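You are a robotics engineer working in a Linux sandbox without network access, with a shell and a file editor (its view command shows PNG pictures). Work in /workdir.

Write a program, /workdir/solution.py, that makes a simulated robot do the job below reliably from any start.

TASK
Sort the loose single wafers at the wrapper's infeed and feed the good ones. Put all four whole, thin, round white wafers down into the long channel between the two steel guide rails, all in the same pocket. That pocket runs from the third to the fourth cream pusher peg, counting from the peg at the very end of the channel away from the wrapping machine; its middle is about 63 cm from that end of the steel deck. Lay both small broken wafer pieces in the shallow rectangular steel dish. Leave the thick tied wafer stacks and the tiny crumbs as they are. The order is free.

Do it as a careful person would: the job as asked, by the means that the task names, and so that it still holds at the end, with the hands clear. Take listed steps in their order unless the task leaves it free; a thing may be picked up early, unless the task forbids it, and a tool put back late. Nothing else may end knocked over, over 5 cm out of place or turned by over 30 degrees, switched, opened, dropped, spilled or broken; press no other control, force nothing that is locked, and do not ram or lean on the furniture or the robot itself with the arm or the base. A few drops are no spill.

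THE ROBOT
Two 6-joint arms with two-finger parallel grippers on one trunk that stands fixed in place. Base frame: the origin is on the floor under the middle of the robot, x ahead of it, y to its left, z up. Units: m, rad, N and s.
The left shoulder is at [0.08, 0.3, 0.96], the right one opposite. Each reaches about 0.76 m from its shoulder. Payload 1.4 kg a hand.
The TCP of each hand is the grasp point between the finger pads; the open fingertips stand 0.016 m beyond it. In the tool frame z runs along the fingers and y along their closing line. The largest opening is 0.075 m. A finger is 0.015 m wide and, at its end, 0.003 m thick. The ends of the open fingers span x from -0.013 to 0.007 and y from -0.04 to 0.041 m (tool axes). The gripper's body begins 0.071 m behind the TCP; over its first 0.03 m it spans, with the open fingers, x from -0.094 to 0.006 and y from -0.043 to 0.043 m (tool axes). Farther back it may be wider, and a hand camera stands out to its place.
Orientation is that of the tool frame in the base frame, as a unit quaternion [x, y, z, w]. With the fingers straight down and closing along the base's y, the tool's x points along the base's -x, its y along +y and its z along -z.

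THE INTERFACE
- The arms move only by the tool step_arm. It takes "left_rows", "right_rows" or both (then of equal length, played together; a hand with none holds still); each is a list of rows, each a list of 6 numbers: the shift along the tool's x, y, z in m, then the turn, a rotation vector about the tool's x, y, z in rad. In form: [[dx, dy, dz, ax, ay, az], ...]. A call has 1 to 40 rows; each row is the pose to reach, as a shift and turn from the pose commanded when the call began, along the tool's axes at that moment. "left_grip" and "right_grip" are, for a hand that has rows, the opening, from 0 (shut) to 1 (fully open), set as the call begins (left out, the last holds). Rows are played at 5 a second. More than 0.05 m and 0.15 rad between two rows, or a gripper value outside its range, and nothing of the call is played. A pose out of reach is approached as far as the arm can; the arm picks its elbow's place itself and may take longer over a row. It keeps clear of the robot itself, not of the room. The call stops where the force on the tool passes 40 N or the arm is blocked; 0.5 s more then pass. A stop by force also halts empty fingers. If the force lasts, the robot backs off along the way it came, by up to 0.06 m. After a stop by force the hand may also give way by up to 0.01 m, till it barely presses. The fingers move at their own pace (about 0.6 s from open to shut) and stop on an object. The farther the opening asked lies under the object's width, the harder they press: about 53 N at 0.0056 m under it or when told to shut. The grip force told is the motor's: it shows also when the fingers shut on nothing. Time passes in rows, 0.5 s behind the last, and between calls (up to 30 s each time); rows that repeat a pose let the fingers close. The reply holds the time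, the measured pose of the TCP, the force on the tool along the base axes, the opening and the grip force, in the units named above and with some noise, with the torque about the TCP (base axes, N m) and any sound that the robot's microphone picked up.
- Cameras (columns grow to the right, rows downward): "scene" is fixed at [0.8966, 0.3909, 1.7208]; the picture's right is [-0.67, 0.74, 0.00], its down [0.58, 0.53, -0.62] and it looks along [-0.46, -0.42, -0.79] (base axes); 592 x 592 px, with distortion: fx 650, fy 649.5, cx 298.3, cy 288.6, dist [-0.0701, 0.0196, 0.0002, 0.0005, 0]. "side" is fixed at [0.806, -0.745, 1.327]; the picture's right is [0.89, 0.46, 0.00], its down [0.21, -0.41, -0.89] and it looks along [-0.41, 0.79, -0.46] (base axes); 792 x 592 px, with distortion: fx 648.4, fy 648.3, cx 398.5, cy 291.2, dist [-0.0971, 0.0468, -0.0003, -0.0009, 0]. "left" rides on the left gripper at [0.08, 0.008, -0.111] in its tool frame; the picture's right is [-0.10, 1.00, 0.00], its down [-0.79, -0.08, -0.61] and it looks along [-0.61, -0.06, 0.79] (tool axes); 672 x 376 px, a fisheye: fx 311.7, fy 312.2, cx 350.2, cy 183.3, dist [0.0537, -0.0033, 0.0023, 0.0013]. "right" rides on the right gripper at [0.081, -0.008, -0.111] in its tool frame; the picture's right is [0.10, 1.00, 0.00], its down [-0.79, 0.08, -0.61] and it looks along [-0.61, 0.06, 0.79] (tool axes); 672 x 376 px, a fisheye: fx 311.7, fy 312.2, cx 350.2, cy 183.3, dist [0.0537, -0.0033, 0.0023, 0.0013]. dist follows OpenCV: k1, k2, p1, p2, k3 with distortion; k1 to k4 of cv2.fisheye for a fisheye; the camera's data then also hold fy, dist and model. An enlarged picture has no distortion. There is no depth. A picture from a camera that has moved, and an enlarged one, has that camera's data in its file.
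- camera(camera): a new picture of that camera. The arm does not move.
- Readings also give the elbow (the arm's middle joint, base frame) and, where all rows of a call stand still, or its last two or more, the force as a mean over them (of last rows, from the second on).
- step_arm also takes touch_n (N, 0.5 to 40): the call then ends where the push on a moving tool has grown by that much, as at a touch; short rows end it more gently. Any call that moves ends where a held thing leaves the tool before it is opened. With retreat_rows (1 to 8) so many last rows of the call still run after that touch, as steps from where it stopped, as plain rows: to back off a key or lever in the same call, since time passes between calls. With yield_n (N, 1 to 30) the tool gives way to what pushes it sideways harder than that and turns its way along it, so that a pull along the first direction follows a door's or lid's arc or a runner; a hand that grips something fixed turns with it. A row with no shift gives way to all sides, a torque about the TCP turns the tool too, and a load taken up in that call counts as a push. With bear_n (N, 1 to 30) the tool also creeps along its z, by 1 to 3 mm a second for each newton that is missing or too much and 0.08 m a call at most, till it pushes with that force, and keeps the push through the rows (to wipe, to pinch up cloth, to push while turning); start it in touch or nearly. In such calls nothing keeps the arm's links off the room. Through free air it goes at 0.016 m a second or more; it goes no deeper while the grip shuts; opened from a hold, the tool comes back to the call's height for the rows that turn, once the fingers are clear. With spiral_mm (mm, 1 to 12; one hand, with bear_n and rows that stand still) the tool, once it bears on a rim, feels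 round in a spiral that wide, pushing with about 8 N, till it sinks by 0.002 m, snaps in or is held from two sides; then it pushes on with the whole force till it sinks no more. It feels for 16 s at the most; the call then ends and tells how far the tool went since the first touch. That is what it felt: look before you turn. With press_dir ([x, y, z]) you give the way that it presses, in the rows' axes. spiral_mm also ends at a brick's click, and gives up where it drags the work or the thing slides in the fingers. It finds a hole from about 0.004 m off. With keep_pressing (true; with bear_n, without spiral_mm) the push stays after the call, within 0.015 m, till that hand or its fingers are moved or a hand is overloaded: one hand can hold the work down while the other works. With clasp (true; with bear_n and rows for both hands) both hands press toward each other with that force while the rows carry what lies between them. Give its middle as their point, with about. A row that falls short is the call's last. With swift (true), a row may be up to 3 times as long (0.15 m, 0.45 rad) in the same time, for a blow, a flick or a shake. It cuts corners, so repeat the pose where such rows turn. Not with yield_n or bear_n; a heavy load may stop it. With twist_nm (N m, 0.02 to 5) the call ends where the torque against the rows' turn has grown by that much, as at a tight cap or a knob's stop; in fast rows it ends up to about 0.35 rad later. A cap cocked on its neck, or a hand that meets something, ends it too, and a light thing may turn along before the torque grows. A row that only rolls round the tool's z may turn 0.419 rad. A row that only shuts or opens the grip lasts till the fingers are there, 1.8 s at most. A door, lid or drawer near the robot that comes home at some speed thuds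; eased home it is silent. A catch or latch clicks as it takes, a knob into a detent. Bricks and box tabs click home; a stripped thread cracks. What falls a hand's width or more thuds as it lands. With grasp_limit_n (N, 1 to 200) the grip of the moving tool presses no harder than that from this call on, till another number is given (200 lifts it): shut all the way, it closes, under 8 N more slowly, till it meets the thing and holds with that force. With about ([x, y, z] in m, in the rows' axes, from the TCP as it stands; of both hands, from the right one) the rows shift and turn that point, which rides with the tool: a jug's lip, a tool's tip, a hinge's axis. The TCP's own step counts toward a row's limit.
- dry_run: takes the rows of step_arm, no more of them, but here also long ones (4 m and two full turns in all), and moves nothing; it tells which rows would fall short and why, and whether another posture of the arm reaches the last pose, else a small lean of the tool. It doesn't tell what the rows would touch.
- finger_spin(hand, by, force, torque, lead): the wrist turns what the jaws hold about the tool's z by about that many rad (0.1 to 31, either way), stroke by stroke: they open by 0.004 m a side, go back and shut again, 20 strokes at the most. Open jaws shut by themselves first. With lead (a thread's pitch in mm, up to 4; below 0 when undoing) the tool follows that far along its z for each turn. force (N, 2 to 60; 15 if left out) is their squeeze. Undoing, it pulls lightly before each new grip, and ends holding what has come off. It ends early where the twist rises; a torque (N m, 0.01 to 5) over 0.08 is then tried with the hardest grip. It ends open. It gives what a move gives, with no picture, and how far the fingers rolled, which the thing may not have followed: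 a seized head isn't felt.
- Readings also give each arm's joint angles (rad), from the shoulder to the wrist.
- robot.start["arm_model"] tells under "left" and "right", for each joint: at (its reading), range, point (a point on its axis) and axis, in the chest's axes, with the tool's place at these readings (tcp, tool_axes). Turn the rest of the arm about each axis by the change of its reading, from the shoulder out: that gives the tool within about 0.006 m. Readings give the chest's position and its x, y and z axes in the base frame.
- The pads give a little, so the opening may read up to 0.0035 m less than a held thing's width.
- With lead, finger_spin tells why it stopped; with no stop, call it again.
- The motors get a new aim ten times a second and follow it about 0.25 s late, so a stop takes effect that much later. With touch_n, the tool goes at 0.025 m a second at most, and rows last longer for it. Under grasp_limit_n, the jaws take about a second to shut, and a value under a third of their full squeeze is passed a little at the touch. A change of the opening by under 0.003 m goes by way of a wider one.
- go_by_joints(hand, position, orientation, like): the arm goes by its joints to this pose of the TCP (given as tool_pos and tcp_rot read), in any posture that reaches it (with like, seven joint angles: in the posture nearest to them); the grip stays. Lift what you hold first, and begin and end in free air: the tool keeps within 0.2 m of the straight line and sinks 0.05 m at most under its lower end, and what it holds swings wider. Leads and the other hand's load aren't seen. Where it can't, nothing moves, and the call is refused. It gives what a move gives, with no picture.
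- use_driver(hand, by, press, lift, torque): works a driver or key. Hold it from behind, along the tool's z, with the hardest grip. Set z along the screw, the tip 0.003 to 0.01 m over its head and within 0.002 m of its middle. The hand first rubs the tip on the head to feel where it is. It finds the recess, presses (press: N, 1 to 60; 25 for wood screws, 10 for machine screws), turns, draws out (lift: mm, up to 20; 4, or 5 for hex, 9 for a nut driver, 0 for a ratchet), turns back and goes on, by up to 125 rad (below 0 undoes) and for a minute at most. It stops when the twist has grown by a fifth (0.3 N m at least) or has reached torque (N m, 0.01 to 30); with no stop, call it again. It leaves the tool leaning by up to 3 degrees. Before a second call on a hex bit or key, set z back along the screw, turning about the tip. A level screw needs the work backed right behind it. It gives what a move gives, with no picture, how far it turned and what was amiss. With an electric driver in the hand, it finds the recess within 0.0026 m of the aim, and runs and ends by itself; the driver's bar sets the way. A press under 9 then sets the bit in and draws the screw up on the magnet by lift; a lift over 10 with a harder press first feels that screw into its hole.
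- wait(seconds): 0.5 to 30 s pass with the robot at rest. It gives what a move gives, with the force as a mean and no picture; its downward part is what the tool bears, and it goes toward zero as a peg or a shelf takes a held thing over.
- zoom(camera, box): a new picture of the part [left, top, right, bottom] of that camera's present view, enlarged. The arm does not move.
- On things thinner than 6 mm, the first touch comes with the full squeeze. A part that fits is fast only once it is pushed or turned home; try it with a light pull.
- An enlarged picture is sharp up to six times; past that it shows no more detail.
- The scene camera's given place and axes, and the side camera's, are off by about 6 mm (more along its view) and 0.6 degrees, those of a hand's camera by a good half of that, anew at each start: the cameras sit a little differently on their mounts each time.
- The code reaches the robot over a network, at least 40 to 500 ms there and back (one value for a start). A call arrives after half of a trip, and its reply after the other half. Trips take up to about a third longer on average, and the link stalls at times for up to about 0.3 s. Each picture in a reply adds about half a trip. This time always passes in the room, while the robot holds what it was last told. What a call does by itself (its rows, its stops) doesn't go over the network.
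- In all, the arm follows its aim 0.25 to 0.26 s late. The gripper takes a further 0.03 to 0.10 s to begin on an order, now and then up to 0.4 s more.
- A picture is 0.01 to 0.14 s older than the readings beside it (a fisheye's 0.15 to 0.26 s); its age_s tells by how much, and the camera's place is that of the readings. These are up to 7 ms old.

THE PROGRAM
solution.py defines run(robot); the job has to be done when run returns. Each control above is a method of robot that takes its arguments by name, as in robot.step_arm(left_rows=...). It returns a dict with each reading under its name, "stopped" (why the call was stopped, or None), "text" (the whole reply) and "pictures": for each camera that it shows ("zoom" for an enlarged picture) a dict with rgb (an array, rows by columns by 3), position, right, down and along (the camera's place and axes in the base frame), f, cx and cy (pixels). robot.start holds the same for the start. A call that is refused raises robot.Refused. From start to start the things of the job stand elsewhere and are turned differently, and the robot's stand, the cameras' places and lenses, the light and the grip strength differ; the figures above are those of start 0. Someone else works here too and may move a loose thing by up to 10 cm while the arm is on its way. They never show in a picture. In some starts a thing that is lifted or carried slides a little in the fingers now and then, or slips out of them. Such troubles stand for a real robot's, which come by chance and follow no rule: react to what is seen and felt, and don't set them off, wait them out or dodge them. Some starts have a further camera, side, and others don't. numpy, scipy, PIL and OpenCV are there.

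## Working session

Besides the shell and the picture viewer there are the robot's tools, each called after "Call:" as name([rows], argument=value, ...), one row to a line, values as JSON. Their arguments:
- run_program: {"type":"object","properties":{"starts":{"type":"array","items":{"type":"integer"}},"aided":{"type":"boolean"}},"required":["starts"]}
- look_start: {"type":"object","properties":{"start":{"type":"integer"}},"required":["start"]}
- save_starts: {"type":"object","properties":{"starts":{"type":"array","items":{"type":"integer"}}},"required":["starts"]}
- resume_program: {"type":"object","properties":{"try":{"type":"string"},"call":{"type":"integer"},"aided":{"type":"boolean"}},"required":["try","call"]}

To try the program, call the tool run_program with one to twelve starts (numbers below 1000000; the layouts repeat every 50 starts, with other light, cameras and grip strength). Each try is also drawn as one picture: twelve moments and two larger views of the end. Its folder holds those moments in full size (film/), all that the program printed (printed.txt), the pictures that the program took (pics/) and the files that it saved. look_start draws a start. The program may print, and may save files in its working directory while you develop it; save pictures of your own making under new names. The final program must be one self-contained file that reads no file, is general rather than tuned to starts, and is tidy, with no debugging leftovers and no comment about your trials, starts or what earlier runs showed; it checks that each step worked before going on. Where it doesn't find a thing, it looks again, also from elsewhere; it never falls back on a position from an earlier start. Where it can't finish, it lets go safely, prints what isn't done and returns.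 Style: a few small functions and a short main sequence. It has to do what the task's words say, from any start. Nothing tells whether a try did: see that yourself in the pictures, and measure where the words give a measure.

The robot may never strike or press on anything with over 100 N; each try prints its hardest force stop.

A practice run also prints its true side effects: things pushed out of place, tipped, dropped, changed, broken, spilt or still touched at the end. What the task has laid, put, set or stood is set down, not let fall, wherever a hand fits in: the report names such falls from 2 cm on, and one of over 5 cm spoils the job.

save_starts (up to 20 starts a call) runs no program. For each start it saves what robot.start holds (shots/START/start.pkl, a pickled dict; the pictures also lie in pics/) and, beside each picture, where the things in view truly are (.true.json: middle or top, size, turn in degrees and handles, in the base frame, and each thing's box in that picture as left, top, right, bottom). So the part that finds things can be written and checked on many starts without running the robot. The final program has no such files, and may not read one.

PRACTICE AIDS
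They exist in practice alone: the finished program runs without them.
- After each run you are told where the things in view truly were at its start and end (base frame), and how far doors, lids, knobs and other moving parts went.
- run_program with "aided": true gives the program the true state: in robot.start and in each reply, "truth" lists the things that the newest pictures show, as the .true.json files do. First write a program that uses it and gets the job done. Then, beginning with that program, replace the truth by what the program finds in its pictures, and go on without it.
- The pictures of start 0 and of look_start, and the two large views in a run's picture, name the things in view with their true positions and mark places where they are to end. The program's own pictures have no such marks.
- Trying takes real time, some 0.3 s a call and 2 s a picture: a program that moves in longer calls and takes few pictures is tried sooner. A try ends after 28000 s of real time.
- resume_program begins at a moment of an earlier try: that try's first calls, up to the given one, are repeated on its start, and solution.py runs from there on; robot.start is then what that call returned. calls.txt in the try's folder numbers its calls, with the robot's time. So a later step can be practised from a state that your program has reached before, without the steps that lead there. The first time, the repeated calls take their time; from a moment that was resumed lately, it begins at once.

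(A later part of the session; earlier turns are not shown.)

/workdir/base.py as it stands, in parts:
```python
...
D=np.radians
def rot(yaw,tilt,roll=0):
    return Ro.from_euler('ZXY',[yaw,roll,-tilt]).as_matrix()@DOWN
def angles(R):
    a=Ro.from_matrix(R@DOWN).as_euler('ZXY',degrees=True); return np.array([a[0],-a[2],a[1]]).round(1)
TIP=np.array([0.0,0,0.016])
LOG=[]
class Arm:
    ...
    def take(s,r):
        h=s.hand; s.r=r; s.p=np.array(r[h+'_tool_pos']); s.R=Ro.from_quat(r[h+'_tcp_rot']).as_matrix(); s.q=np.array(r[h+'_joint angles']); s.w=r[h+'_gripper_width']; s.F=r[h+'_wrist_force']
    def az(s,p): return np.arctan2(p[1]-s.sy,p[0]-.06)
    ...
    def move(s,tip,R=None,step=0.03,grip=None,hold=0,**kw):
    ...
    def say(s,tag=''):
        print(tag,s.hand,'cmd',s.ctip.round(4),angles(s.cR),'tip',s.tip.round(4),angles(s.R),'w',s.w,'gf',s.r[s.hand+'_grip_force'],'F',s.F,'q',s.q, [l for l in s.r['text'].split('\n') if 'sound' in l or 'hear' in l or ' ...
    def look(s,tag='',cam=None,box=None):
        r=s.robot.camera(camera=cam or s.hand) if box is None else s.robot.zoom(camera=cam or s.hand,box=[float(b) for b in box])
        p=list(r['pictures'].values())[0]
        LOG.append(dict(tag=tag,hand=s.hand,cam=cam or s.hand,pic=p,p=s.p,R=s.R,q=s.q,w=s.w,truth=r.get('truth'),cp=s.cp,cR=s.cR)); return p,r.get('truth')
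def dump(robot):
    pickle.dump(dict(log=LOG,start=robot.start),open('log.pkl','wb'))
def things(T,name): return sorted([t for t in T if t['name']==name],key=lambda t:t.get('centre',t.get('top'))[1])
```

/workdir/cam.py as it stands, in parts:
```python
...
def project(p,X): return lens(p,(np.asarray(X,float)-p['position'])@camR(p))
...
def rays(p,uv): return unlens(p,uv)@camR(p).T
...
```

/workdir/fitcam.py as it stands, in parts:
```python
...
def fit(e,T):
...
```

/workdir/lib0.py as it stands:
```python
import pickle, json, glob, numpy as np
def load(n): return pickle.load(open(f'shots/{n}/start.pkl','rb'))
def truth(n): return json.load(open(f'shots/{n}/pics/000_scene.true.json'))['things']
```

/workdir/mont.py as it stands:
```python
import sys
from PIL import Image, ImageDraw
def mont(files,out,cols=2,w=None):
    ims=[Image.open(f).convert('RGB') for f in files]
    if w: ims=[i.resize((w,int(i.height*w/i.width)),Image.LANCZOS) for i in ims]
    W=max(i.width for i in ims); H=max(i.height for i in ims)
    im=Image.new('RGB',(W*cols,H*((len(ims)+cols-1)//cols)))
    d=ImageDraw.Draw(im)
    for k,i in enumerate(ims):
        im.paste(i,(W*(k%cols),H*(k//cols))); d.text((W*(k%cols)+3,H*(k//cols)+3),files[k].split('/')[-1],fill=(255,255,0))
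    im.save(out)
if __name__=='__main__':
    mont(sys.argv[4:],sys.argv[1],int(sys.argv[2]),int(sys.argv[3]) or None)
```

View /workdir/my/m.png

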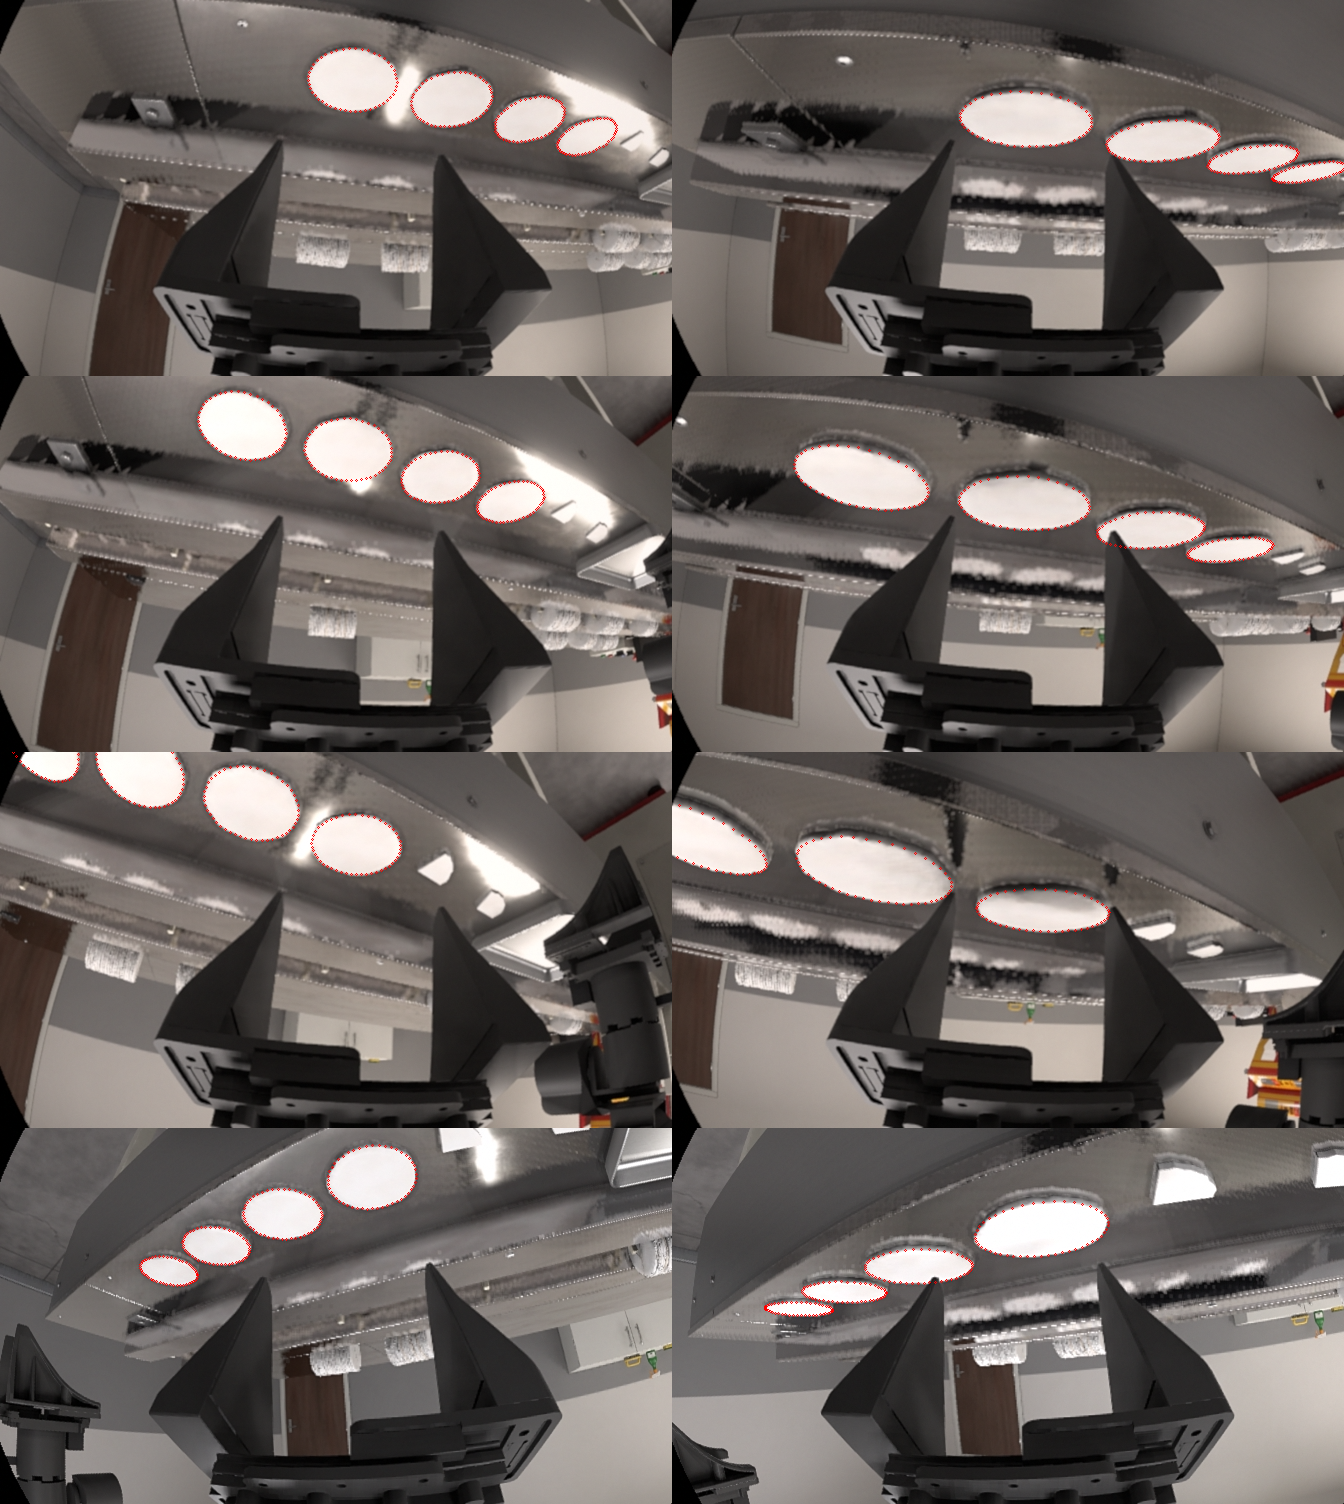

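```bash
cd /workdir; python3 - <<'E'
from lib0 import *; from cam import *
from scipy.spatial.transform import Rotation as Ro
for n in range(6):
    s=load(n)
    for h in ('right','left'):
        p=s['pictures'][h]; R=Ro.from_quat(s[h+'_tcp_rot']).as_matrix()
        print(n,h,(R.T@(p['position']-s[h+'_tool_pos'])).round(4),(R.T@p['along']).round(3),(R.T@p['right']).round(3),p['f'],p['cx'],p['cy'],p['rgb'].shape,s[h+'_gripper_width'])
E
cat > e2.py <<'E'
def box_at(p,X,half):
    from_cam=(np.array(X)-p['position']); c=np.array([from_cam@p['right'],from_cam@p['down'],from_cam@p['along']])
    u=p['cx']+p['f']*c[0]/c[2]; v=p['cy']+p['f']*c[1]/c[2]; return [u-half,v-half,u+half,v+half]
def run(robot):
    a=Arm(robot,'right'); S=robot.start['pictures']['side']
    a.move(a.tip+[0,0,0.12]); a.move([0.6,-0.42,1.1],rot(D(-25),D(60)),hold=3)
    robot.wait(seconds=0.5)
    a.look(); a.look(box=[240,100,320,180]); a.look(box=[400,110,480,190])
    a.look(cam='side',box=box_at(S,a.tip-a.R[:,2]*0.07,150))
    a.look(cam='side',box=box_at(S,a.tip-a.R[:,2]*0.02,55))
    a.move([0.62,-0.52,1.18],rot(D(-52),D(90)),hold=3)
    a.look(cam='side',box=box_at(S,a.tip-a.R[:,2]*0.02,130))
    a.move(a.ctip,grip=0,hold=4)
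    a.look(cam='side',box=box_at(S,a.tip-a.R[:,2]*0.02,130)); a.look(); 
    dump(robot)
E
cat base.py e2.py > solution.py
```

```text
0 right [ 0.0805 -0.0075 -0.1107] [-0.609  0.061  0.791] [ 0.096  0.995 -0.003] 311.7 350.2 183.3 (376, 672, 3) 0.0751
0 left [ 0.0808  0.0074 -0.1114] [-0.609 -0.059  0.791] [-0.098  0.995 -0.002] 311.7 350.2 183.3 (376, 672, 3) 0.0752
1 right [ 0.0803 -0.0076 -0.1111] [-0.609  0.059  0.791] [ 0.096  0.995 -0.001] 311.7 350.2 183.3 (376, 672, 3) 0.0749
1 left [ 0.0797  0.0077 -0.1114] [-0.609 -0.06   0.791] [-0.1    0.995 -0.001] 311.7 350.2 183.3 (376, 672, 3) 0.0749
2 right [ 0.0797 -0.0077 -0.111 ] [-0.609  0.061  0.791] [ 0.099  0.995 -0.   ] 311.7 350.2 183.3 (376, 672, 3) 0.0747
2 left [ 0.0806  0.0077 -0.111 ] [-0.61 -0.06  0.79] [-0.097  0.995  0.001] 311.7 350.2 183.3 (376, 672, 3) 0.0749
3 right [ 0.0799 -0.0084 -0.111 ] [-0.609  0.059  0.791] [0.098 0.995 0.001] 311.7 350.2 183.3 (376, 672, 3) 0.0751
3 left [ 0.0812  0.0079 -0.1111] [-0.611 -0.06   0.79 ] [-0.096  0.995  0.001] 311.7 350.2 183.3 (376, 672, 3) 0.0752
4 right [ 0.0803 -0.0073 -0.1111] [-0.61  0.06  0.79] [0.099 0.995 0.001] 311.7 350.2 183.3 (376, 672, 3) 0.0751
4 left [ 0.0801  0.0071 -0.1115] [-0.61  -0.058  0.79 ] [-0.096  0.995 -0.001] 311.7 350.2 183.3 (376, 672, 3) 0.0749
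5 right [ 0.0806 -0.0073 -0.1107] [-0.609  0.059  0.791] [0.099 0.995 0.002] 311.7 350.2 183.3 (376, 672, 3) 0.075
5 left [ 0.0804  0.0073 -0.111 ] [-0.609 -0.059  0.791] [-0.097  0.995 -0.001] 311.7 350.2 183.3 (376, 672, 3) 0.0747
```

Call:
run_program(starts=[0])

```text
start 0: the program ran to its end; ended at 14 s after 13 calls; force stops 0; side effects: none; picture: runs/007_start0/film.png
truly, at the start (base frame, m): broken wafer middle [0.553, 0.063, 0.882], turned 90.0 degrees; wafer dish top [0.555, 0.299, 0.883], turned 90.0 degrees; broken wafer middle [0.567, 0.147, 0.882], turned -131.0 degrees; single sago wafer middle [0.555, -0.021, 0.882], turned 90.0 degrees; tail feed pocket top [0.75, -0.073, 0.88], turned 90.0 degrees; single sago wafer middle [0.555, -0.111, 0.882], turned 90.0 degrees; single sago wafer middle [0.555, -0.201, 0.882], turned 90.0 degrees; single sago wafer middle [0.557, -0.31, 0.882], turned 130.0 degrees; steel wafer dish middle [0.555, 0.299, 0.892], turned 90.0 degrees; medium tied wafer stack middle [0.55, 0.6, 0.917], turned 90.0 degrees; fanned tied wafer stack middle [0.75, 0.304, 0.916], turned 90.0 degrees; chain pusher middle [0.75, 0.25, 0.882], slid to -0.0 (shut -0.104, open 0.004); chain carrier middle [0.746, -0.277, 0.794], slid to 0.0 (shut -0.363, open 1.749); chain pusher middle [0.75, -0.395, 0.882], slid to -0.0 (shut -0.104, open 0.004); chain carrier middle [0.746, 0.25, 0.794], slid to 0.0 (shut -0.89, open 1.223); chain carrier middle [0.745, 0.368, 0.794], slid to 0.0 (shut -1.008, open 1.104)
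truly, at the end (base frame, m): broken wafer middle [0.553, 0.063, 0.882], turned 90.0 degrees; wafer dish top [0.555, 0.299, 0.883], turned 90.0 degrees; broken wafer middle [0.567, 0.147, 0.882], turned -131.0 degrees; single sago wafer middle [0.555, -0.021, 0.882], turned 90.0 degrees; tail feed pocket top [0.75, -0.073, 0.88], turned 90.0 degrees; single sago wafer middle [0.555, -0.111, 0.882], turned 90.0 degrees; single sago wafer middle [0.555, -0.201, 0.882], turned 90.0 degrees; single sago wafer middle [0.557, -0.31, 0.882], turned 130.0 degrees; steel wafer dish middle [0.555, 0.299, 0.892], turned 90.0 degrees; medium tied wafer stack middle [0.55, 0.6, 0.917], turned 90.0 degrees; chain pusher middle [0.75, -0.395, 0.882], slid to -0.0 (shut -0.104, open 0.004); fanned tied wafer stack middle [0.75, 0.304, 0.916], turned 90.0 degrees; chain pusher middle [0.75, 0.25, 0.882], slid to -0.0 (shut -0.104, open 0.004); chain carrier middle [0.746, 0.25, 0.794], slid to 0.0 (shut -0.89, open 1.223); chain carrier middle [0.745, 0.368, 0.794], slid to 0.0 (shut -1.008, open 1.104); chain carrier middle [0.746, 0.153, 0.794], slid to 0.0 (shut -0.793, open 1.32)
truly, parts that move: chain pusher slides from -104 (shut) to 4 (open) mm: -0 at the start, -0 to -0 on the way, -0 at the end; chain carrier slides from -363 (shut) to 1749 (open) mm: 0 at the start, 0 to 0 on the way, 0 at the end; chain carrier slides from -890 (shut) to 1223 (open) mm: 0 at the start, 0 to 0 on the way, 0 at the end; chain carrier slides from -1008 (shut) to 1104 (open) mm: 0 at the start, 0 to 0 on the way, 0 at the end; chain carrier slides from -793 (shut) to 1320 (open) mm: 0 at the start, 0 to 0 on the way, 0 at the end; chain carrier slides from -244 (shut) to 1868 (open) mm: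 0 at the start, 0 to 0 on the way, 0 at the end; chain carrier slides from -148 (shut) to 1965 (open) mm: 0 at the start, 0 to 0 on the way, 0 at the end; chain pusher slides from -95 (shut) to 13 (open) mm: -0 at the start, -0 to -0 on the way, -0 at the end
```

```bash
cd /workdir; python3 mont.py my/m.png 3 640 $(ls runs/007_start0/pics/*.png | grep -v 000_)
```

```text
(no output)
```

View /workdir/my/m.png

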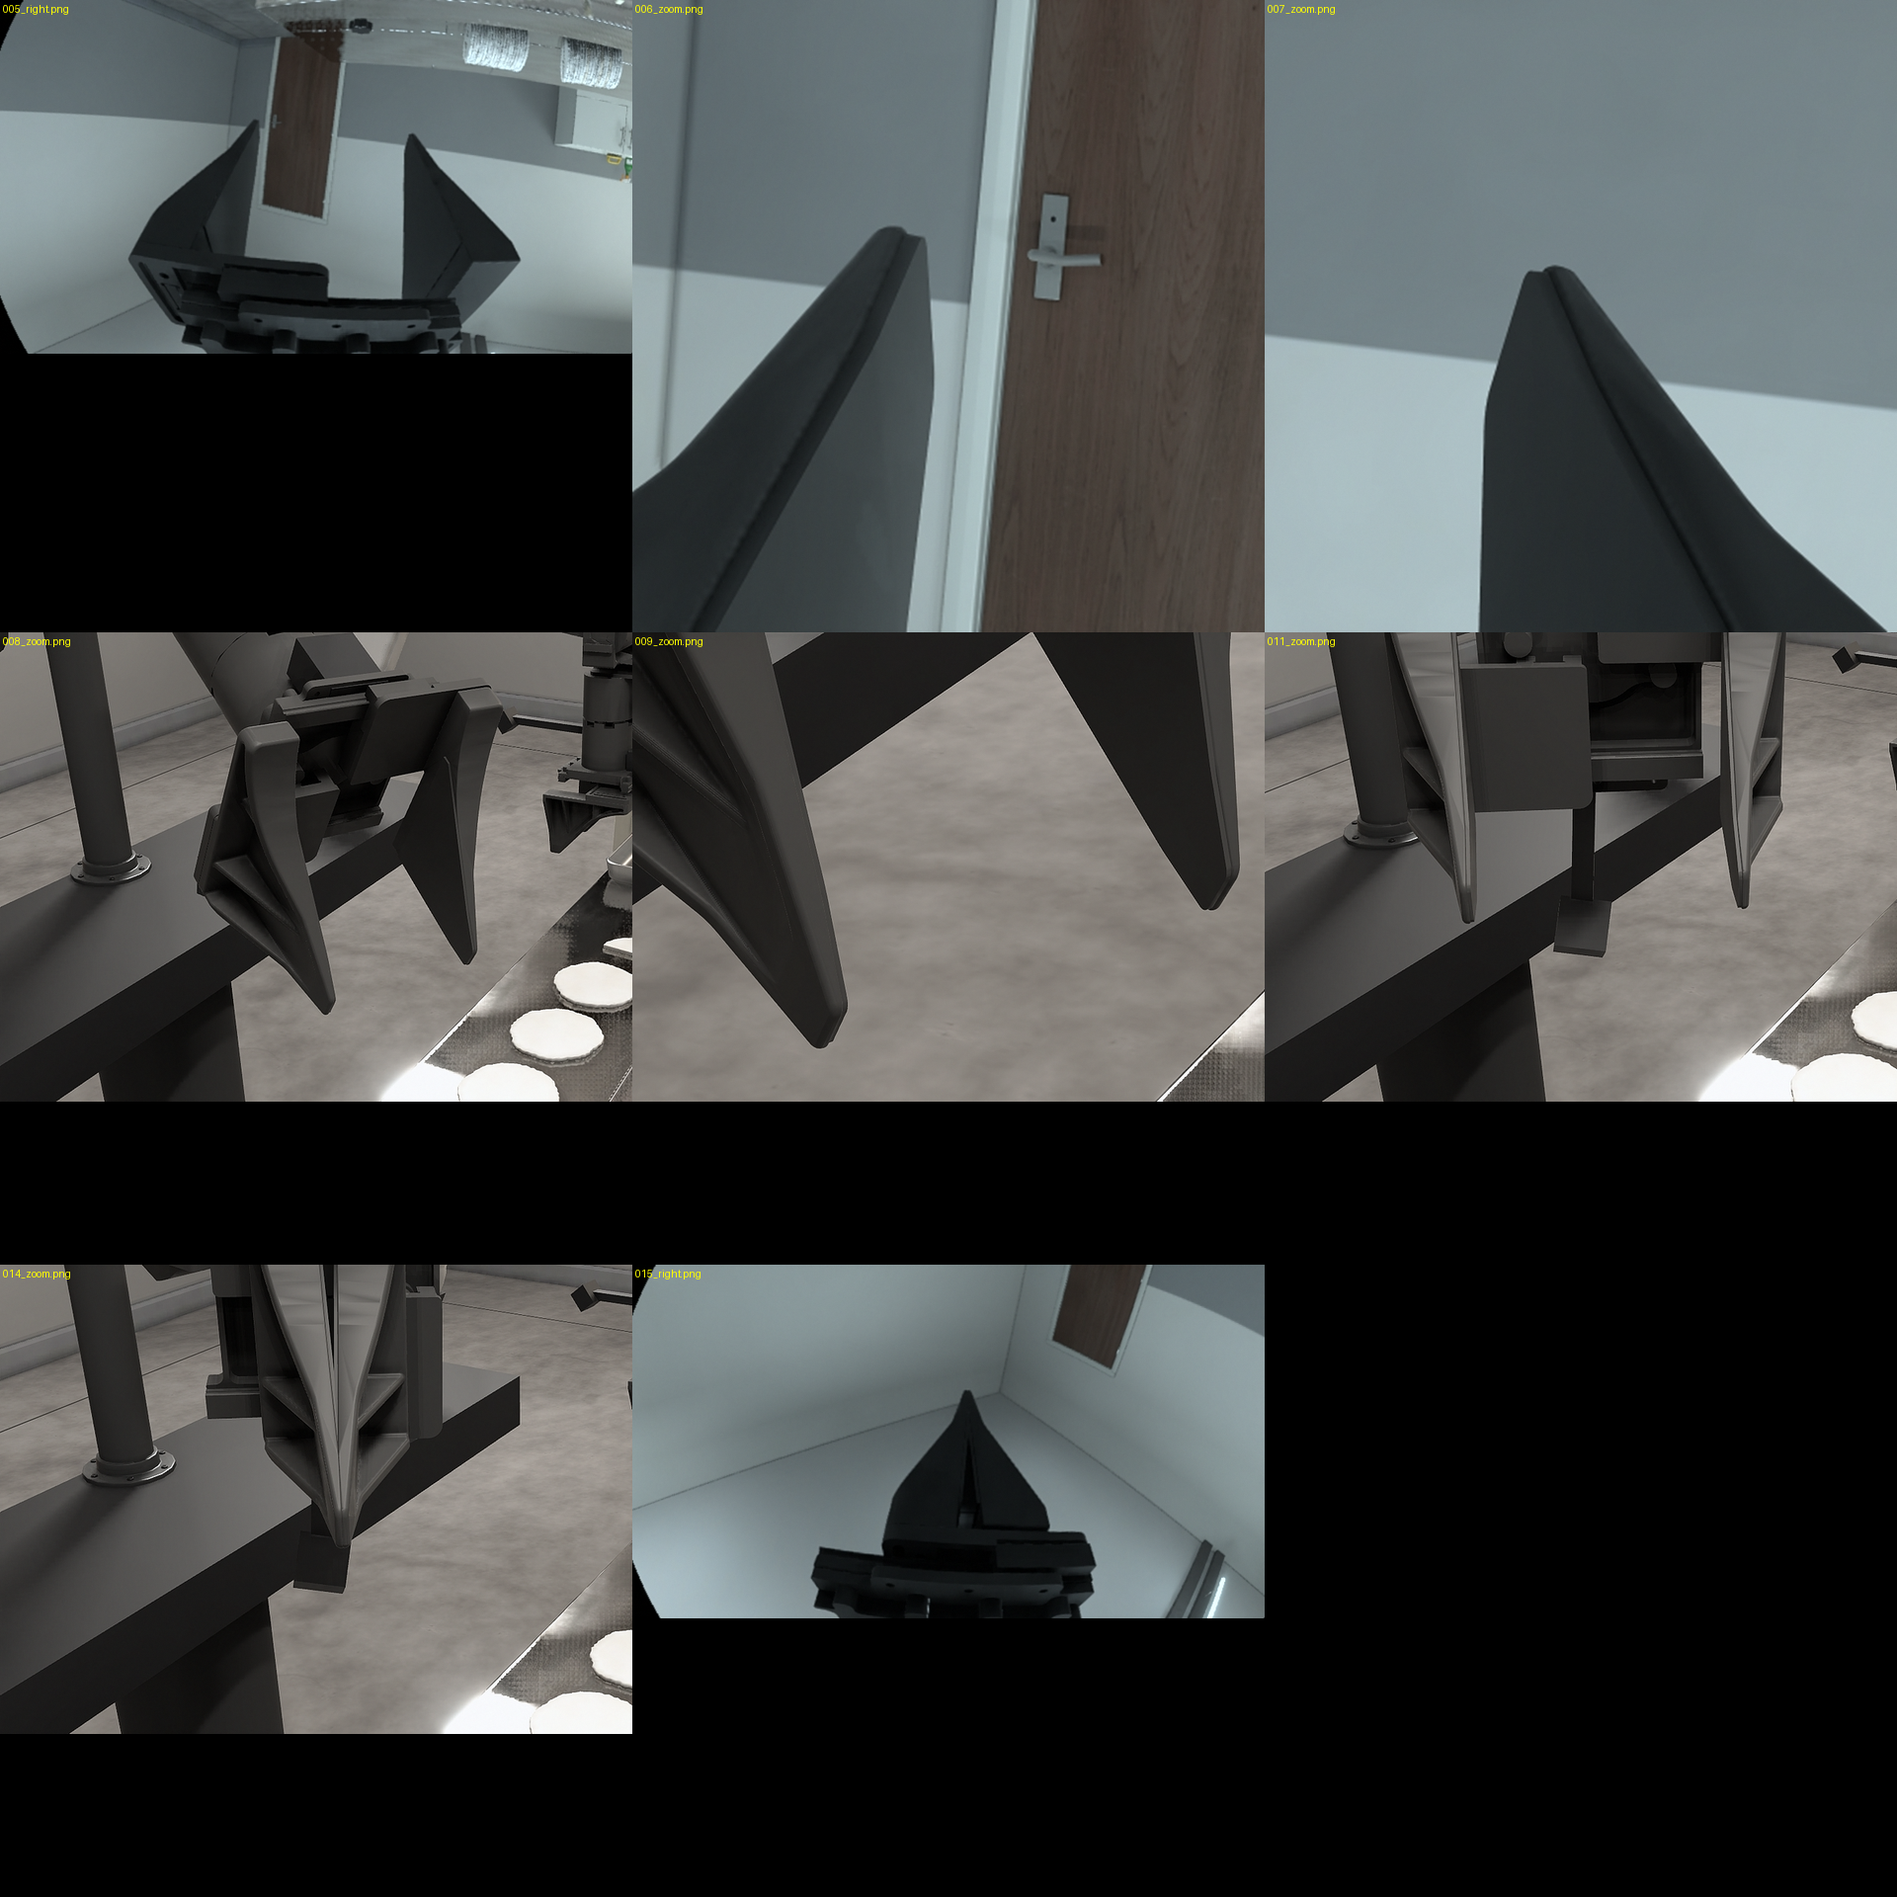

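```bash
cd /workdir; python3 - <<'E'
from cam import *; import pickle
from scipy.spatial.transform import Rotation as Ro
L=pickle.load(open('runs/007_start0/log.pkl','rb'))['log']
e=L[1]; print(e['pic']['rgb'].shape)
k=672/640
for name,ua,ub in (('padcorner',(296,240),(266,275)),('top',(263,229),(293,268))):
    a=rays(L[1]['pic'],np.array(ua)*k); b=rays(L[2]['pic'],np.array(ub)*k)
    a=e['R'].T@a; b=e['R'].T@b; o=e['R'].T@(e['pic']['position']-e['p'])
    sep=0.0751 if name=='padcorner' else 0.079
    # both tips at equal tool z
    t=sep/np.linalg.norm(a/a[2]-b/b[2]); print(name,(o+a/a[2]*t).round(4),(o+b/b[2]*t).round(4))
E
```

```text
(672, 672, 3)
padcorner [ 0.0123 -0.0351  0.0155] [0.0119 0.04   0.0155]
top [ 0.0126 -0.0372  0.0161] [0.0123 0.0418 0.0161]
```

```bash
cd /workdir; cat > e3.py <<'E'
OUT=open('out.txt','w')
import builtins
def print(*a): builtins.print(*a,file=OUT,flush=True)
TIP[:]=[0.012,0.0025,0.0155]
def box_at(p,X,half):
    u,v=project(p,X); return [u-half,v-half*.75,u+half,v+half*.75]
class C: 
    R=np.eye(3); t=np.zeros(3)
def calib(a):
    a.robot.wait(seconds=0.5) if 0 else None
    p,T=a.look(); x,res,n,q,P=fit(LOG[-1],T)
    r=Ro.from_rotvec(x[3:]).as_matrix(); tipt=a.p+x[:3]+r@a.R@TIP
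    C.R=a.R.T@r@a.R; C.t=tipt-a.tip
    Rt=a.R@C.R
    print('  true tip',tipt.round(4),angles(Rt),'fingers z',(tipt-Rt[:,1]*.0375)[2].round(4),(tipt+Rt[:,1]*.0375)[2].round(4),'res %.2f'%res,[ (t['centre'],t['tilt']) for t in things(T,'single sago wafer')][:1])
    return T
def servo(a,tip,R,n=3,axes=(1,1,1),**kw):
    tip=np.array(tip)-C.t; R=R@C.R.T
    for i in range(n):
        e=(tip-a.tip)*axes; er=Ro.from_matrix(R@a.R.T).as_rotvec()
        if np.linalg.norm(e)<0.0007 and np.linalg.norm(er)<0.005: break
        a.move(a.ctip+e,Ro.from_rotvec(er).as_matrix()@a.cR,hold=1,**kw)
    a.say('servo')
def run(robot):
    a=Arm(robot,'right'); S=robot.start['pictures']['side']
    w=np.array(things(robot.start['truth'],'single sago wafer')[0]['centre'])
    R=rot(0,D(40))
    a.move(a.tip+[0,0,0.1]); a.move(w+[-0.03,0,0.06],R,hold=2)
    T=calib(a); w=np.array(things(T,'single sago wafer')[0]['centre'])
    R=rot(a.az(w)*0.5,D(40)); f=rot(a.az(w)*.5,0)@[-1,0,0]
    servo(a,w-0.022*f+[0,0,0.015],R); T=calib(a); w=np.array(things(T,'single sago wafer')[0]['centre'])
    servo(a,w-0.022*f+[0,0,0.004],R); calib(a)
    a.move(a.ctip+[0,0,-0.012],hold=1); a.say('down'); calib(a); a.look(cam='side',box=box_at(S,w,70))
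    for i in range(3):
        a.move(a.ctip+f*0.008,step=0.004); a.say('fwd'); calib(a)
    a.look(cam='side',box=box_at(S,w,70))
    a.move(a.ctip,grip=0,hold=8,grasp_limit_n=15); a.say('shut'); calib(a)
    a.move(a.ctip+[0,0,0.04],step=0.01); a.say('lift'); p,T=a.look(); print(things(T,'single sago wafer')[0]); a.look(cam='side',box=box_at(S,w,70))
    a.take(robot.wait(seconds=5)); a.say('wait'); p,T=a.look(); print(things(T,'single sago wafer')[0])
    dump(robot)
E
(cat base.py cam.py; sed -n '2,/^if __name__/p' fitcam.py | head -n -1; cat e3.py) > solution.py
```

```text
(no output)
```

Call:
run_program(starts=[0], aided=true)

```text
start 0: the program ran to its end; ended at 37 s after 28 calls; force stops 0; side effects: none; picture: runs/008_start0/film.png
truly, at the start (base frame, m): broken wafer middle [0.553, 0.063, 0.882], turned 90.0 degrees; wafer dish top [0.555, 0.299, 0.883], turned 90.0 degrees; broken wafer middle [0.567, 0.147, 0.882], turned -131.0 degrees; single sago wafer middle [0.555, -0.021, 0.882], turned 90.0 degrees; tail feed pocket top [0.75, -0.073, 0.88], turned 90.0 degrees; single sago wafer middle [0.555, -0.111, 0.882], turned 90.0 degrees; single sago wafer middle [0.555, -0.201, 0.882], turned 90.0 degrees; single sago wafer middle [0.557, -0.31, 0.882], turned 130.0 degrees; steel wafer dish middle [0.555, 0.299, 0.892], turned 90.0 degrees; medium tied wafer stack middle [0.55, 0.6, 0.917], turned 90.0 degrees; fanned tied wafer stack middle [0.75, 0.304, 0.916], turned 90.0 degrees; chain pusher middle [0.75, 0.25, 0.882], slid to -0.0 (shut -0.104, open 0.004); chain carrier middle [0.746, -0.277, 0.794], slid to 0.0 (shut -0.363, open 1.749); chain pusher middle [0.75, -0.395, 0.882], slid to -0.0 (shut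 -0.104, open 0.004); chain carrier middle [0.746, 0.25, 0.794], slid to 0.0 (shut -0.89, open 1.223); chain carrier middle [0.745, 0.368, 0.794], slid to 0.0 (shut -1.008, open 1.104)
truly, at the end (base frame, m): broken wafer middle [0.553, 0.063, 0.882], turned 90.0 degrees; wafer dish top [0.555, 0.299, 0.883], turned 90.0 degrees; broken wafer middle [0.567, 0.147, 0.882], turned -131.0 degrees; single sago wafer middle [0.555, -0.021, 0.882], turned 90.0 degrees; tail feed pocket top [0.75, -0.073, 0.88], turned 90.0 degrees; single sago wafer middle [0.555, -0.111, 0.882], turned 90.0 degrees; single sago wafer middle [0.555, -0.201, 0.882], turned 90.0 degrees; single sago wafer middle [0.602, -0.312, 0.882], turned 131.0 degrees; steel wafer dish middle [0.555, 0.299, 0.892], turned 90.0 degrees; chain pusher middle [0.75, -0.395, 0.882], slid to -0.0 (shut -0.104, open 0.004); chain carrier middle [0.746, -0.277, 0.794], slid to 0.0 (shut -0.363, open 1.749); chain pusher middle [0.75, -0.277, 0.782], slid to -0.0 (shut -0.004, open 0.104); chain pusher middle [0.75, -0.18, 0.882], slid to -0.0 (shut -0.104, open 0.004); chain carrier middle [0.746, -0.395, 0.794], slid to 0.0 (shut -0.244, open 1.868); chain carrier middle [0.746, -0.18, 0.794], slid to 0.0 (shut -0.46, open 1.653); chain carrier middle [0.746, -0.492, 0.794], slid to 0.0 (shut -0.148, open 1.965)
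truly, parts that move: chain pusher slides from -104 (shut) to 4 (open) mm: -0 at the start, -0 to -0 on the way, -0 at the end; chain carrier slides from -363 (shut) to 1749 (open) mm: 0 at the start, 0 to 0 on the way, 0 at the end; chain carrier slides from -890 (shut) to 1223 (open) mm: 0 at the start, 0 to 0 on the way, 0 at the end; chain carrier slides from -1008 (shut) to 1104 (open) mm: 0 at the start, 0 to 0 on the way, 0 at the end; chain carrier slides from -244 (shut) to 1868 (open) mm: 0 at the start, 0 to 0 on the way, 0 at the end; chain pusher slides from -4 (shut) to 104 (open) mm: -0 at the start, -0 to -0 on the way, -0 at the end; chain carrier slides from -460 (shut) to 1653 (open) mm: 0 at the start, 0 to 0 on the way, 0 at the end; chain carrier slides from -148 (shut) to 1965 (open) mm: 0 at the start, 0 to 0 on the way, 0 at the end
```

```bash
cd /workdir; d=$(ls -d runs/*_start* | tail -1); cat $d/out.txt;  python3 mont.py my/m.png 3 560 $(ls $d/pics/*.png | grep -v 000_ | tail -12)
```

```text
  true tip [ 0.5312 -0.3108  0.9408] [ 0.8 38.3 -2. ] fingers z 0.9421 0.9395 res 0.48 [([0.557, -0.31, 0.882], 0)]
servo right cmd [ 0.5329 -0.3103  0.8902] [-1.5 40.8  2.3] tip [ 0.5304 -0.3088  0.8918] [-1.3 40.7  2. ] w 0.0751 gf 0.0 F [-4.2, 0.2, -1.5] q [-0.038  0.344  0.     1.817  0.271  1.534  0.01 ] []
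  true tip [ 0.5335 -0.3095  0.8951] [-0.5 39.8 -0.1] fingers z 0.8951 0.895 res 0.45 [([0.557, -0.31, 0.882], 0)]
servo right cmd [ 0.5309 -0.31    0.8771] [-1.4 40.4  2.2] tip [ 0.5315 -0.3091  0.8801] [-1.6 40.6  2.2] w 0.0751 gf 0.1 F [3.9, -0.3, 1.4] q [-0.042  0.365  0.     1.838  0.229  1.532  0.016] []
  true tip [ 0.5345 -0.3101  0.8833] [-0.8 39.7  0.2] fingers z 0.8831 0.8834 res 0.33 [([0.557, -0.31, 0.882], 0)]
down right cmd [ 0.5309 -0.31    0.8651] [-1.4 40.4  2.2] tip [ 0.5318 -0.3093  0.8777] [-1.6 41.1  2.2] w 0.075 gf 0.1 F [-0.4, 0.8, 7.4] q [-0.042  0.365  0.     1.85   0.209  1.534  0.016] []
  true tip [ 0.5345 -0.3103  0.8816] [-0.8 40.2  0.2] fingers z 0.8815 0.8818 res 0.31 [([0.557, -0.31, 0.882], 0)]
fwd right cmd [ 0.5389 -0.31    0.8651] [-1.4 40.4  2.2] tip [ 0.5336 -0.3095  0.8775] [-1.7 40.6  2.1] w 0.075 gf 0.0 F [-7.4, 1.7, 5.6] q [-0.04   0.375  0.     1.833  0.223  1.536  0.016] []
  true tip [ 0.5362 -0.3105  0.8816] [-0.9 39.9  0. ] fingers z 0.8816 0.8816 res 0.42 [([0.557, -0.31, 0.882], 0)]
fwd right cmd [ 0.5469 -0.3101  0.8651] [-1.4 40.4  2.2] tip [ 0.5387 -0.3105  0.8773] [-2.  40.   1.9] w 0.075 gf 0.1 F [-9.4, 0.1, 5.1] q [-0.04   0.401  0.     1.792  0.25   1.541  0.017] []
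  true tip [ 0.5409 -0.3117  0.8817] [-1.3 39.1 -0.2] fingers z 0.8818 0.8816 res 0.47 [([0.557, -0.31, 0.882], 0)]
fwd right cmd [ 0.5549 -0.3102  0.8651] [-1.4 40.4  2.2] tip [ 0.5454 -0.311   0.8772] [-2.1 39.7  1.9] w 0.0751 gf 0.1 F [-12.6, 0.8, 6.0] q [-0.04   0.428  0.     1.751  0.271  1.545  0.017] []
  true tip [ 0.5481 -0.3122  0.8812] [-1.3 38.9 -0.3] fingers z 0.8814 0.8811 res 0.48 [([0.558, -0.312, 0.882], 0)]
shut right cmd [ 0.5549 -0.3102  0.8651] [-1.4 40.4  2.2] tip [ 0.5583 -0.3116  0.8782] [-1.7 42.   2. ] w 0.0 gf 24.3 F [-4.4, 0.1, 2.5] q [-0.042  0.447  0.     1.738  0.225  1.538  0.014] []
  true tip [ 0.5614 -0.3133  0.8821] [-1.1 41.3 -0.3] fingers z 0.8823 0.882 res 0.49 [([0.602, -0.312, 0.882], 0)]
lift right cmd [ 0.5549 -0.3102  0.9051] [-1.4 40.4  2.2] tip [ 0.5531 -0.3106  0.8947] [-1.6 39.1  2. ] w 0.0 gf 24.9 F [-2.5, 0.1, -2.2] q [-0.042  0.443  0.     1.651  0.367  1.534  0.012] []
{'name': 'single sago wafer', 'centre': [0.602, -0.312, 0.882], 'size': [0.074, 0.074, 0.004], 'yaw': 131.0, 'tilt': 0, 'foot_top_z': [0.88, 0.884]}
wait right cmd [ 0.5549 -0.3102  0.9051] [-1.4 40.4  2.2] tip [ 0.5536 -0.311   0.8956] [-1.6 39.2  2.1] w 0.0 gf 24.5 F [0.5, 0.2, -2.4] q [-0.042  0.442  0.     1.649  0.367  1.534  0.012] []
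{'name': 'single sago wafer', 'centre': [0.602, -0.312, 0.882], 'size': [0.074, 0.074, 0.004], 'yaw': 131.0, 'tilt': 0, 'foot_top_z': [0.88, 0.884]}
```

View /workdir/my/m.png

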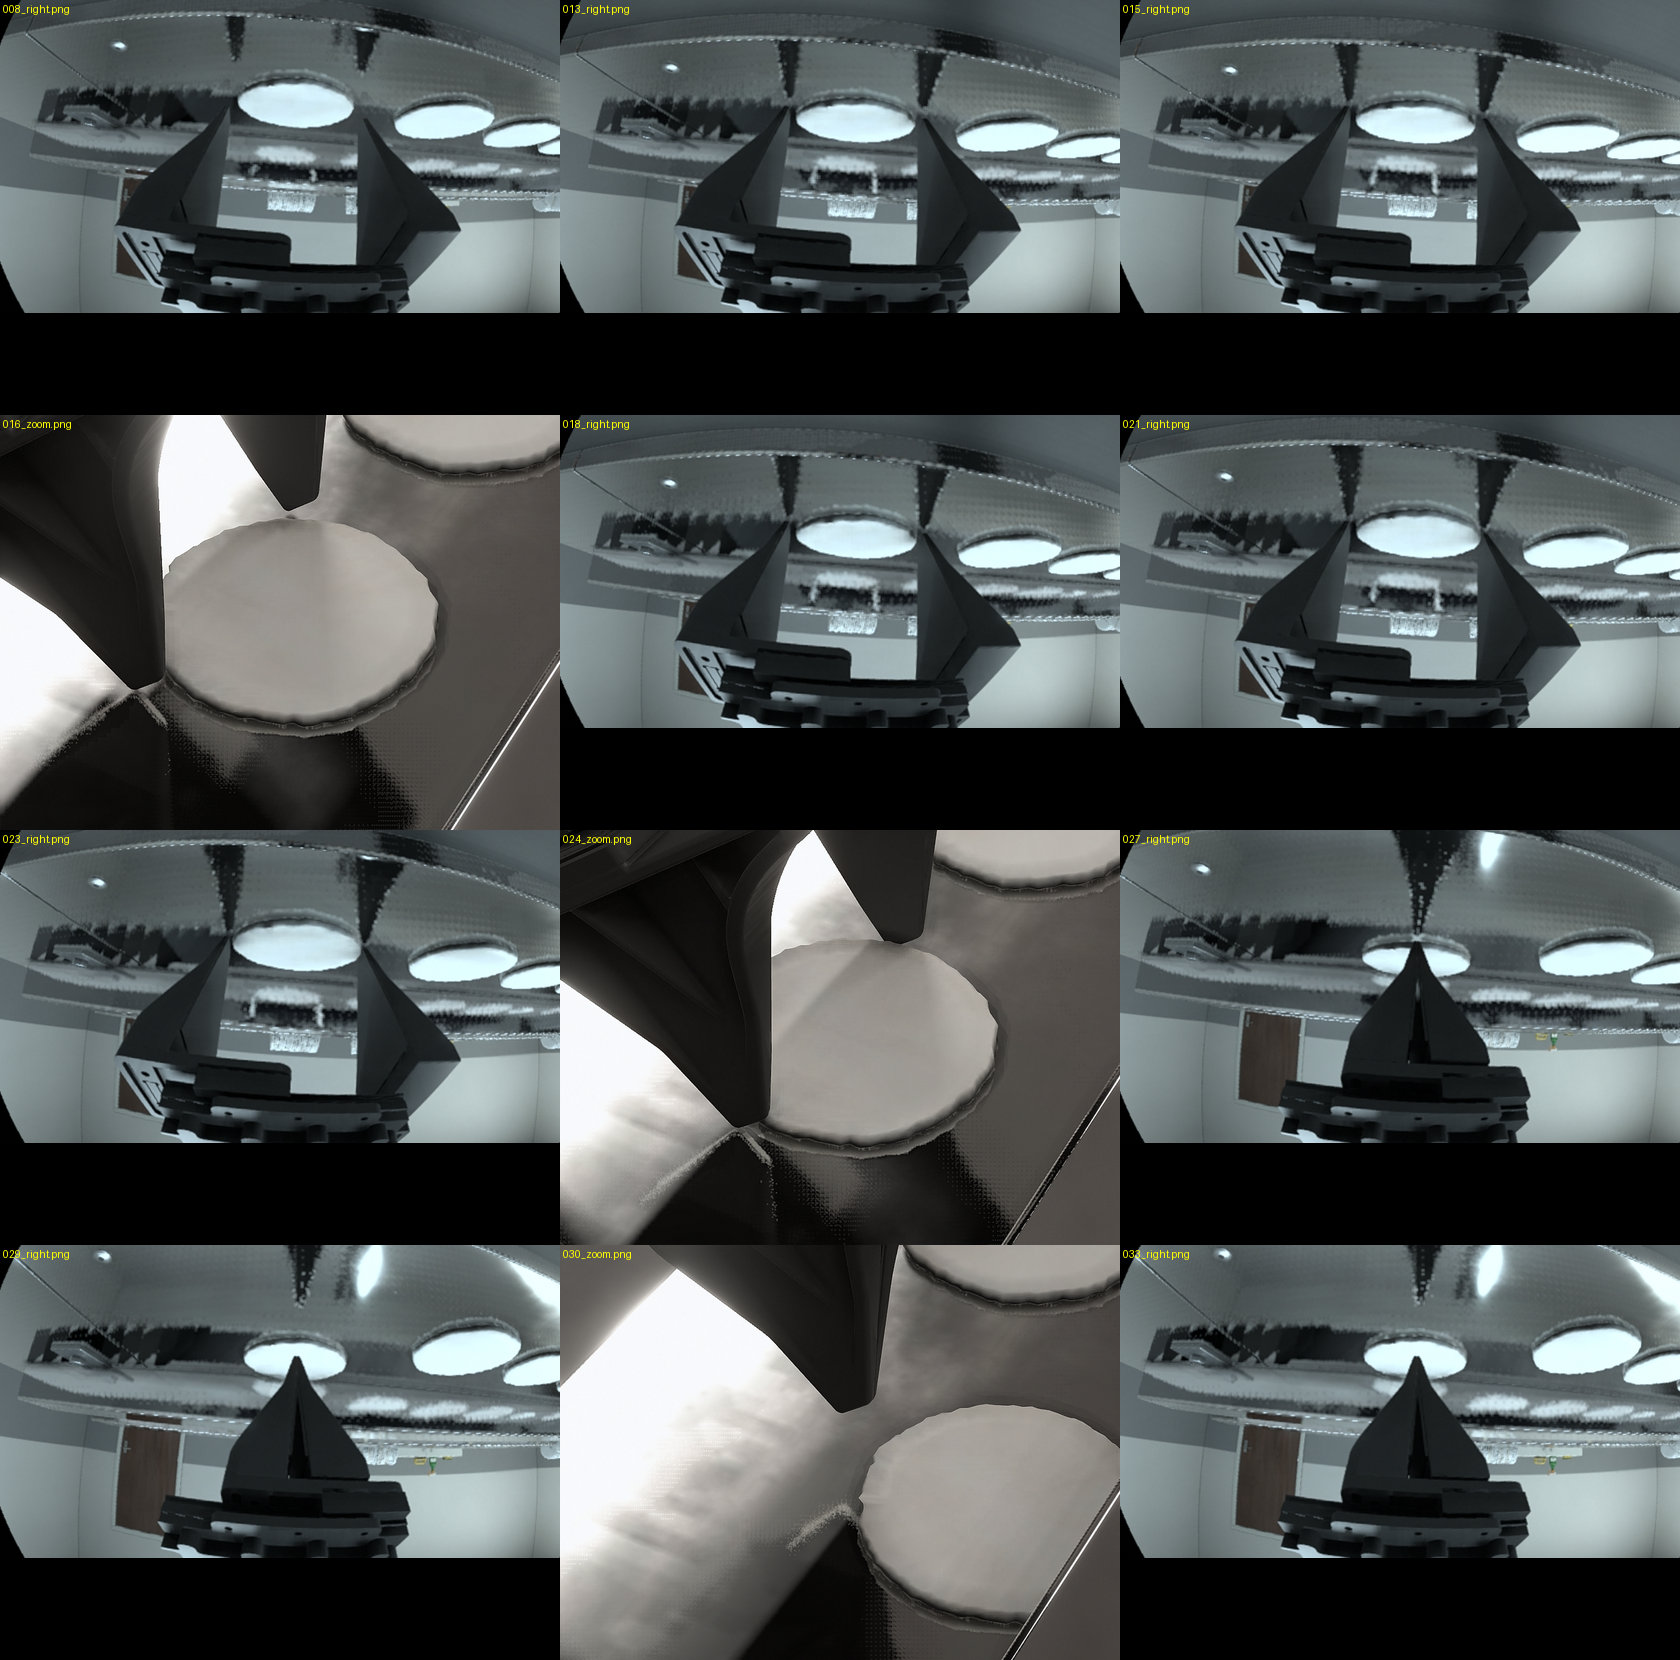

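```bash
cd /workdir; python3 - <<'E'
s=open('e3.py').read()
s=s.replace("a.move(a.ctip+[0,0,-0.012],hold=1); a.say('down'); calib(a); a.look(cam='side',box=box_at(S,w,70))","a.move(a.ctip+[0,0,-0.005],hold=1); a.say('down'); calib(a)")
s=s.replace("""    for i in range(3):
        a.move(a.ctip+f*0.008,step=0.004); a.say('fwd'); calib(a)""","""    for d in (0.012,0.005,0.005,0.004,0.004):
        a.move(a.ctip+f*d,step=0.004,hold=1); a.say('fwd'); calib(a)""")
s=s.replace("0.04],step=0.01","0.05],step=0.01")
open('e3.py','w').write(s)
E
(cat base.py cam.py; sed -n '2,/^if __name__/p' fitcam.py | head -n -1; cat e3.py) > solution.py
```

```text
(no output)
```

Call:
run_program(starts=[0], aided=true)

```text
start 0: the program ran to its end; ended at 37 s after 31 calls; force stops 0; side effects: wafer is still touched; picture: runs/009_start0/film.png
truly, at the start (base frame, m): broken wafer middle [0.553, 0.063, 0.882], turned 90.0 degrees; wafer dish top [0.555, 0.299, 0.883], turned 90.0 degrees; broken wafer middle [0.567, 0.147, 0.882], turned -131.0 degrees; single sago wafer middle [0.555, -0.021, 0.882], turned 90.0 degrees; tail feed pocket top [0.75, -0.073, 0.88], turned 90.0 degrees; single sago wafer middle [0.555, -0.111, 0.882], turned 90.0 degrees; single sago wafer middle [0.555, -0.201, 0.882], turned 90.0 degrees; single sago wafer middle [0.557, -0.31, 0.882], turned 130.0 degrees; steel wafer dish middle [0.555, 0.299, 0.892], turned 90.0 degrees; medium tied wafer stack middle [0.55, 0.6, 0.917], turned 90.0 degrees; fanned tied wafer stack middle [0.75, 0.304, 0.916], turned 90.0 degrees; chain pusher middle [0.75, 0.25, 0.882], slid to -0.0 (shut -0.104, open 0.004); chain carrier middle [0.746, -0.277, 0.794], slid to 0.0 (shut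 -0.363, open 1.749); chain pusher middle [0.75, -0.395, 0.882], slid to -0.0 (shut -0.104, open 0.004); chain carrier middle [0.746, 0.25, 0.794], slid to 0.0 (shut -0.89, open 1.223); chain carrier middle [0.745, 0.368, 0.794], slid to 0.0 (shut -1.008, open 1.104)
truly, at the end (base frame, m): broken wafer middle [0.553, 0.063, 0.882], turned 90.0 degrees; wafer dish top [0.555, 0.299, 0.883], turned 90.0 degrees; broken wafer middle [0.567, 0.147, 0.882], turned -131.0 degrees; single sago wafer middle [0.555, -0.021, 0.882], turned 90.0 degrees; tail feed pocket top [0.75, -0.073, 0.88], turned 90.0 degrees; single sago wafer middle [0.555, -0.111, 0.882], turned 90.0 degrees; single sago wafer middle [0.555, -0.201, 0.882], turned 90.0 degrees; single sago wafer middle [0.561, -0.312, 0.915], turned 130.0 degrees; steel wafer dish middle [0.555, 0.299, 0.892], turned 90.0 degrees; chain pusher middle [0.75, -0.395, 0.882], slid to -0.0 (shut -0.104, open 0.004); chain carrier middle [0.746, -0.277, 0.794], slid to 0.0 (shut -0.363, open 1.749); chain pusher middle [0.75, -0.18, 0.882], slid to -0.0 (shut -0.104, open 0.004); chain pusher middle [0.75, -0.277, 0.782], slid to -0.0 (shut -0.004, open 0.104); chain carrier middle [0.746, -0.395, 0.794], slid to 0.0 (shut -0.244, open 1.868); chain carrier middle [0.746, -0.18, 0.794], slid to 0.0 (shut -0.46, open 1.653); chain carrier middle [0.746, -0.492, 0.794], slid to 0.0 (shut -0.148, open 1.965)
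truly, parts that move: chain pusher slides from -104 (shut) to 4 (open) mm: -0 at the start, -0 to -0 on the way, -0 at the end; chain carrier slides from -363 (shut) to 1749 (open) mm: 0 at the start, 0 to 0 on the way, 0 at the end; chain carrier slides from -890 (shut) to 1223 (open) mm: 0 at the start, 0 to 0 on the way, 0 at the end; chain carrier slides from -1008 (shut) to 1104 (open) mm: 0 at the start, 0 to 0 on the way, 0 at the end; chain carrier slides from -244 (shut) to 1868 (open) mm: 0 at the start, 0 to 0 on the way, 0 at the end; chain pusher slides from -4 (shut) to 104 (open) mm: -0 at the start, -0 to -0 on the way, -0 at the end; chain carrier slides from -460 (shut) to 1653 (open) mm: 0 at the start, 0 to 0 on the way, 0 at the end; chain carrier slides from -148 (shut) to 1965 (open) mm: 0 at the start, 0 to 0 on the way, 0 at the end
```

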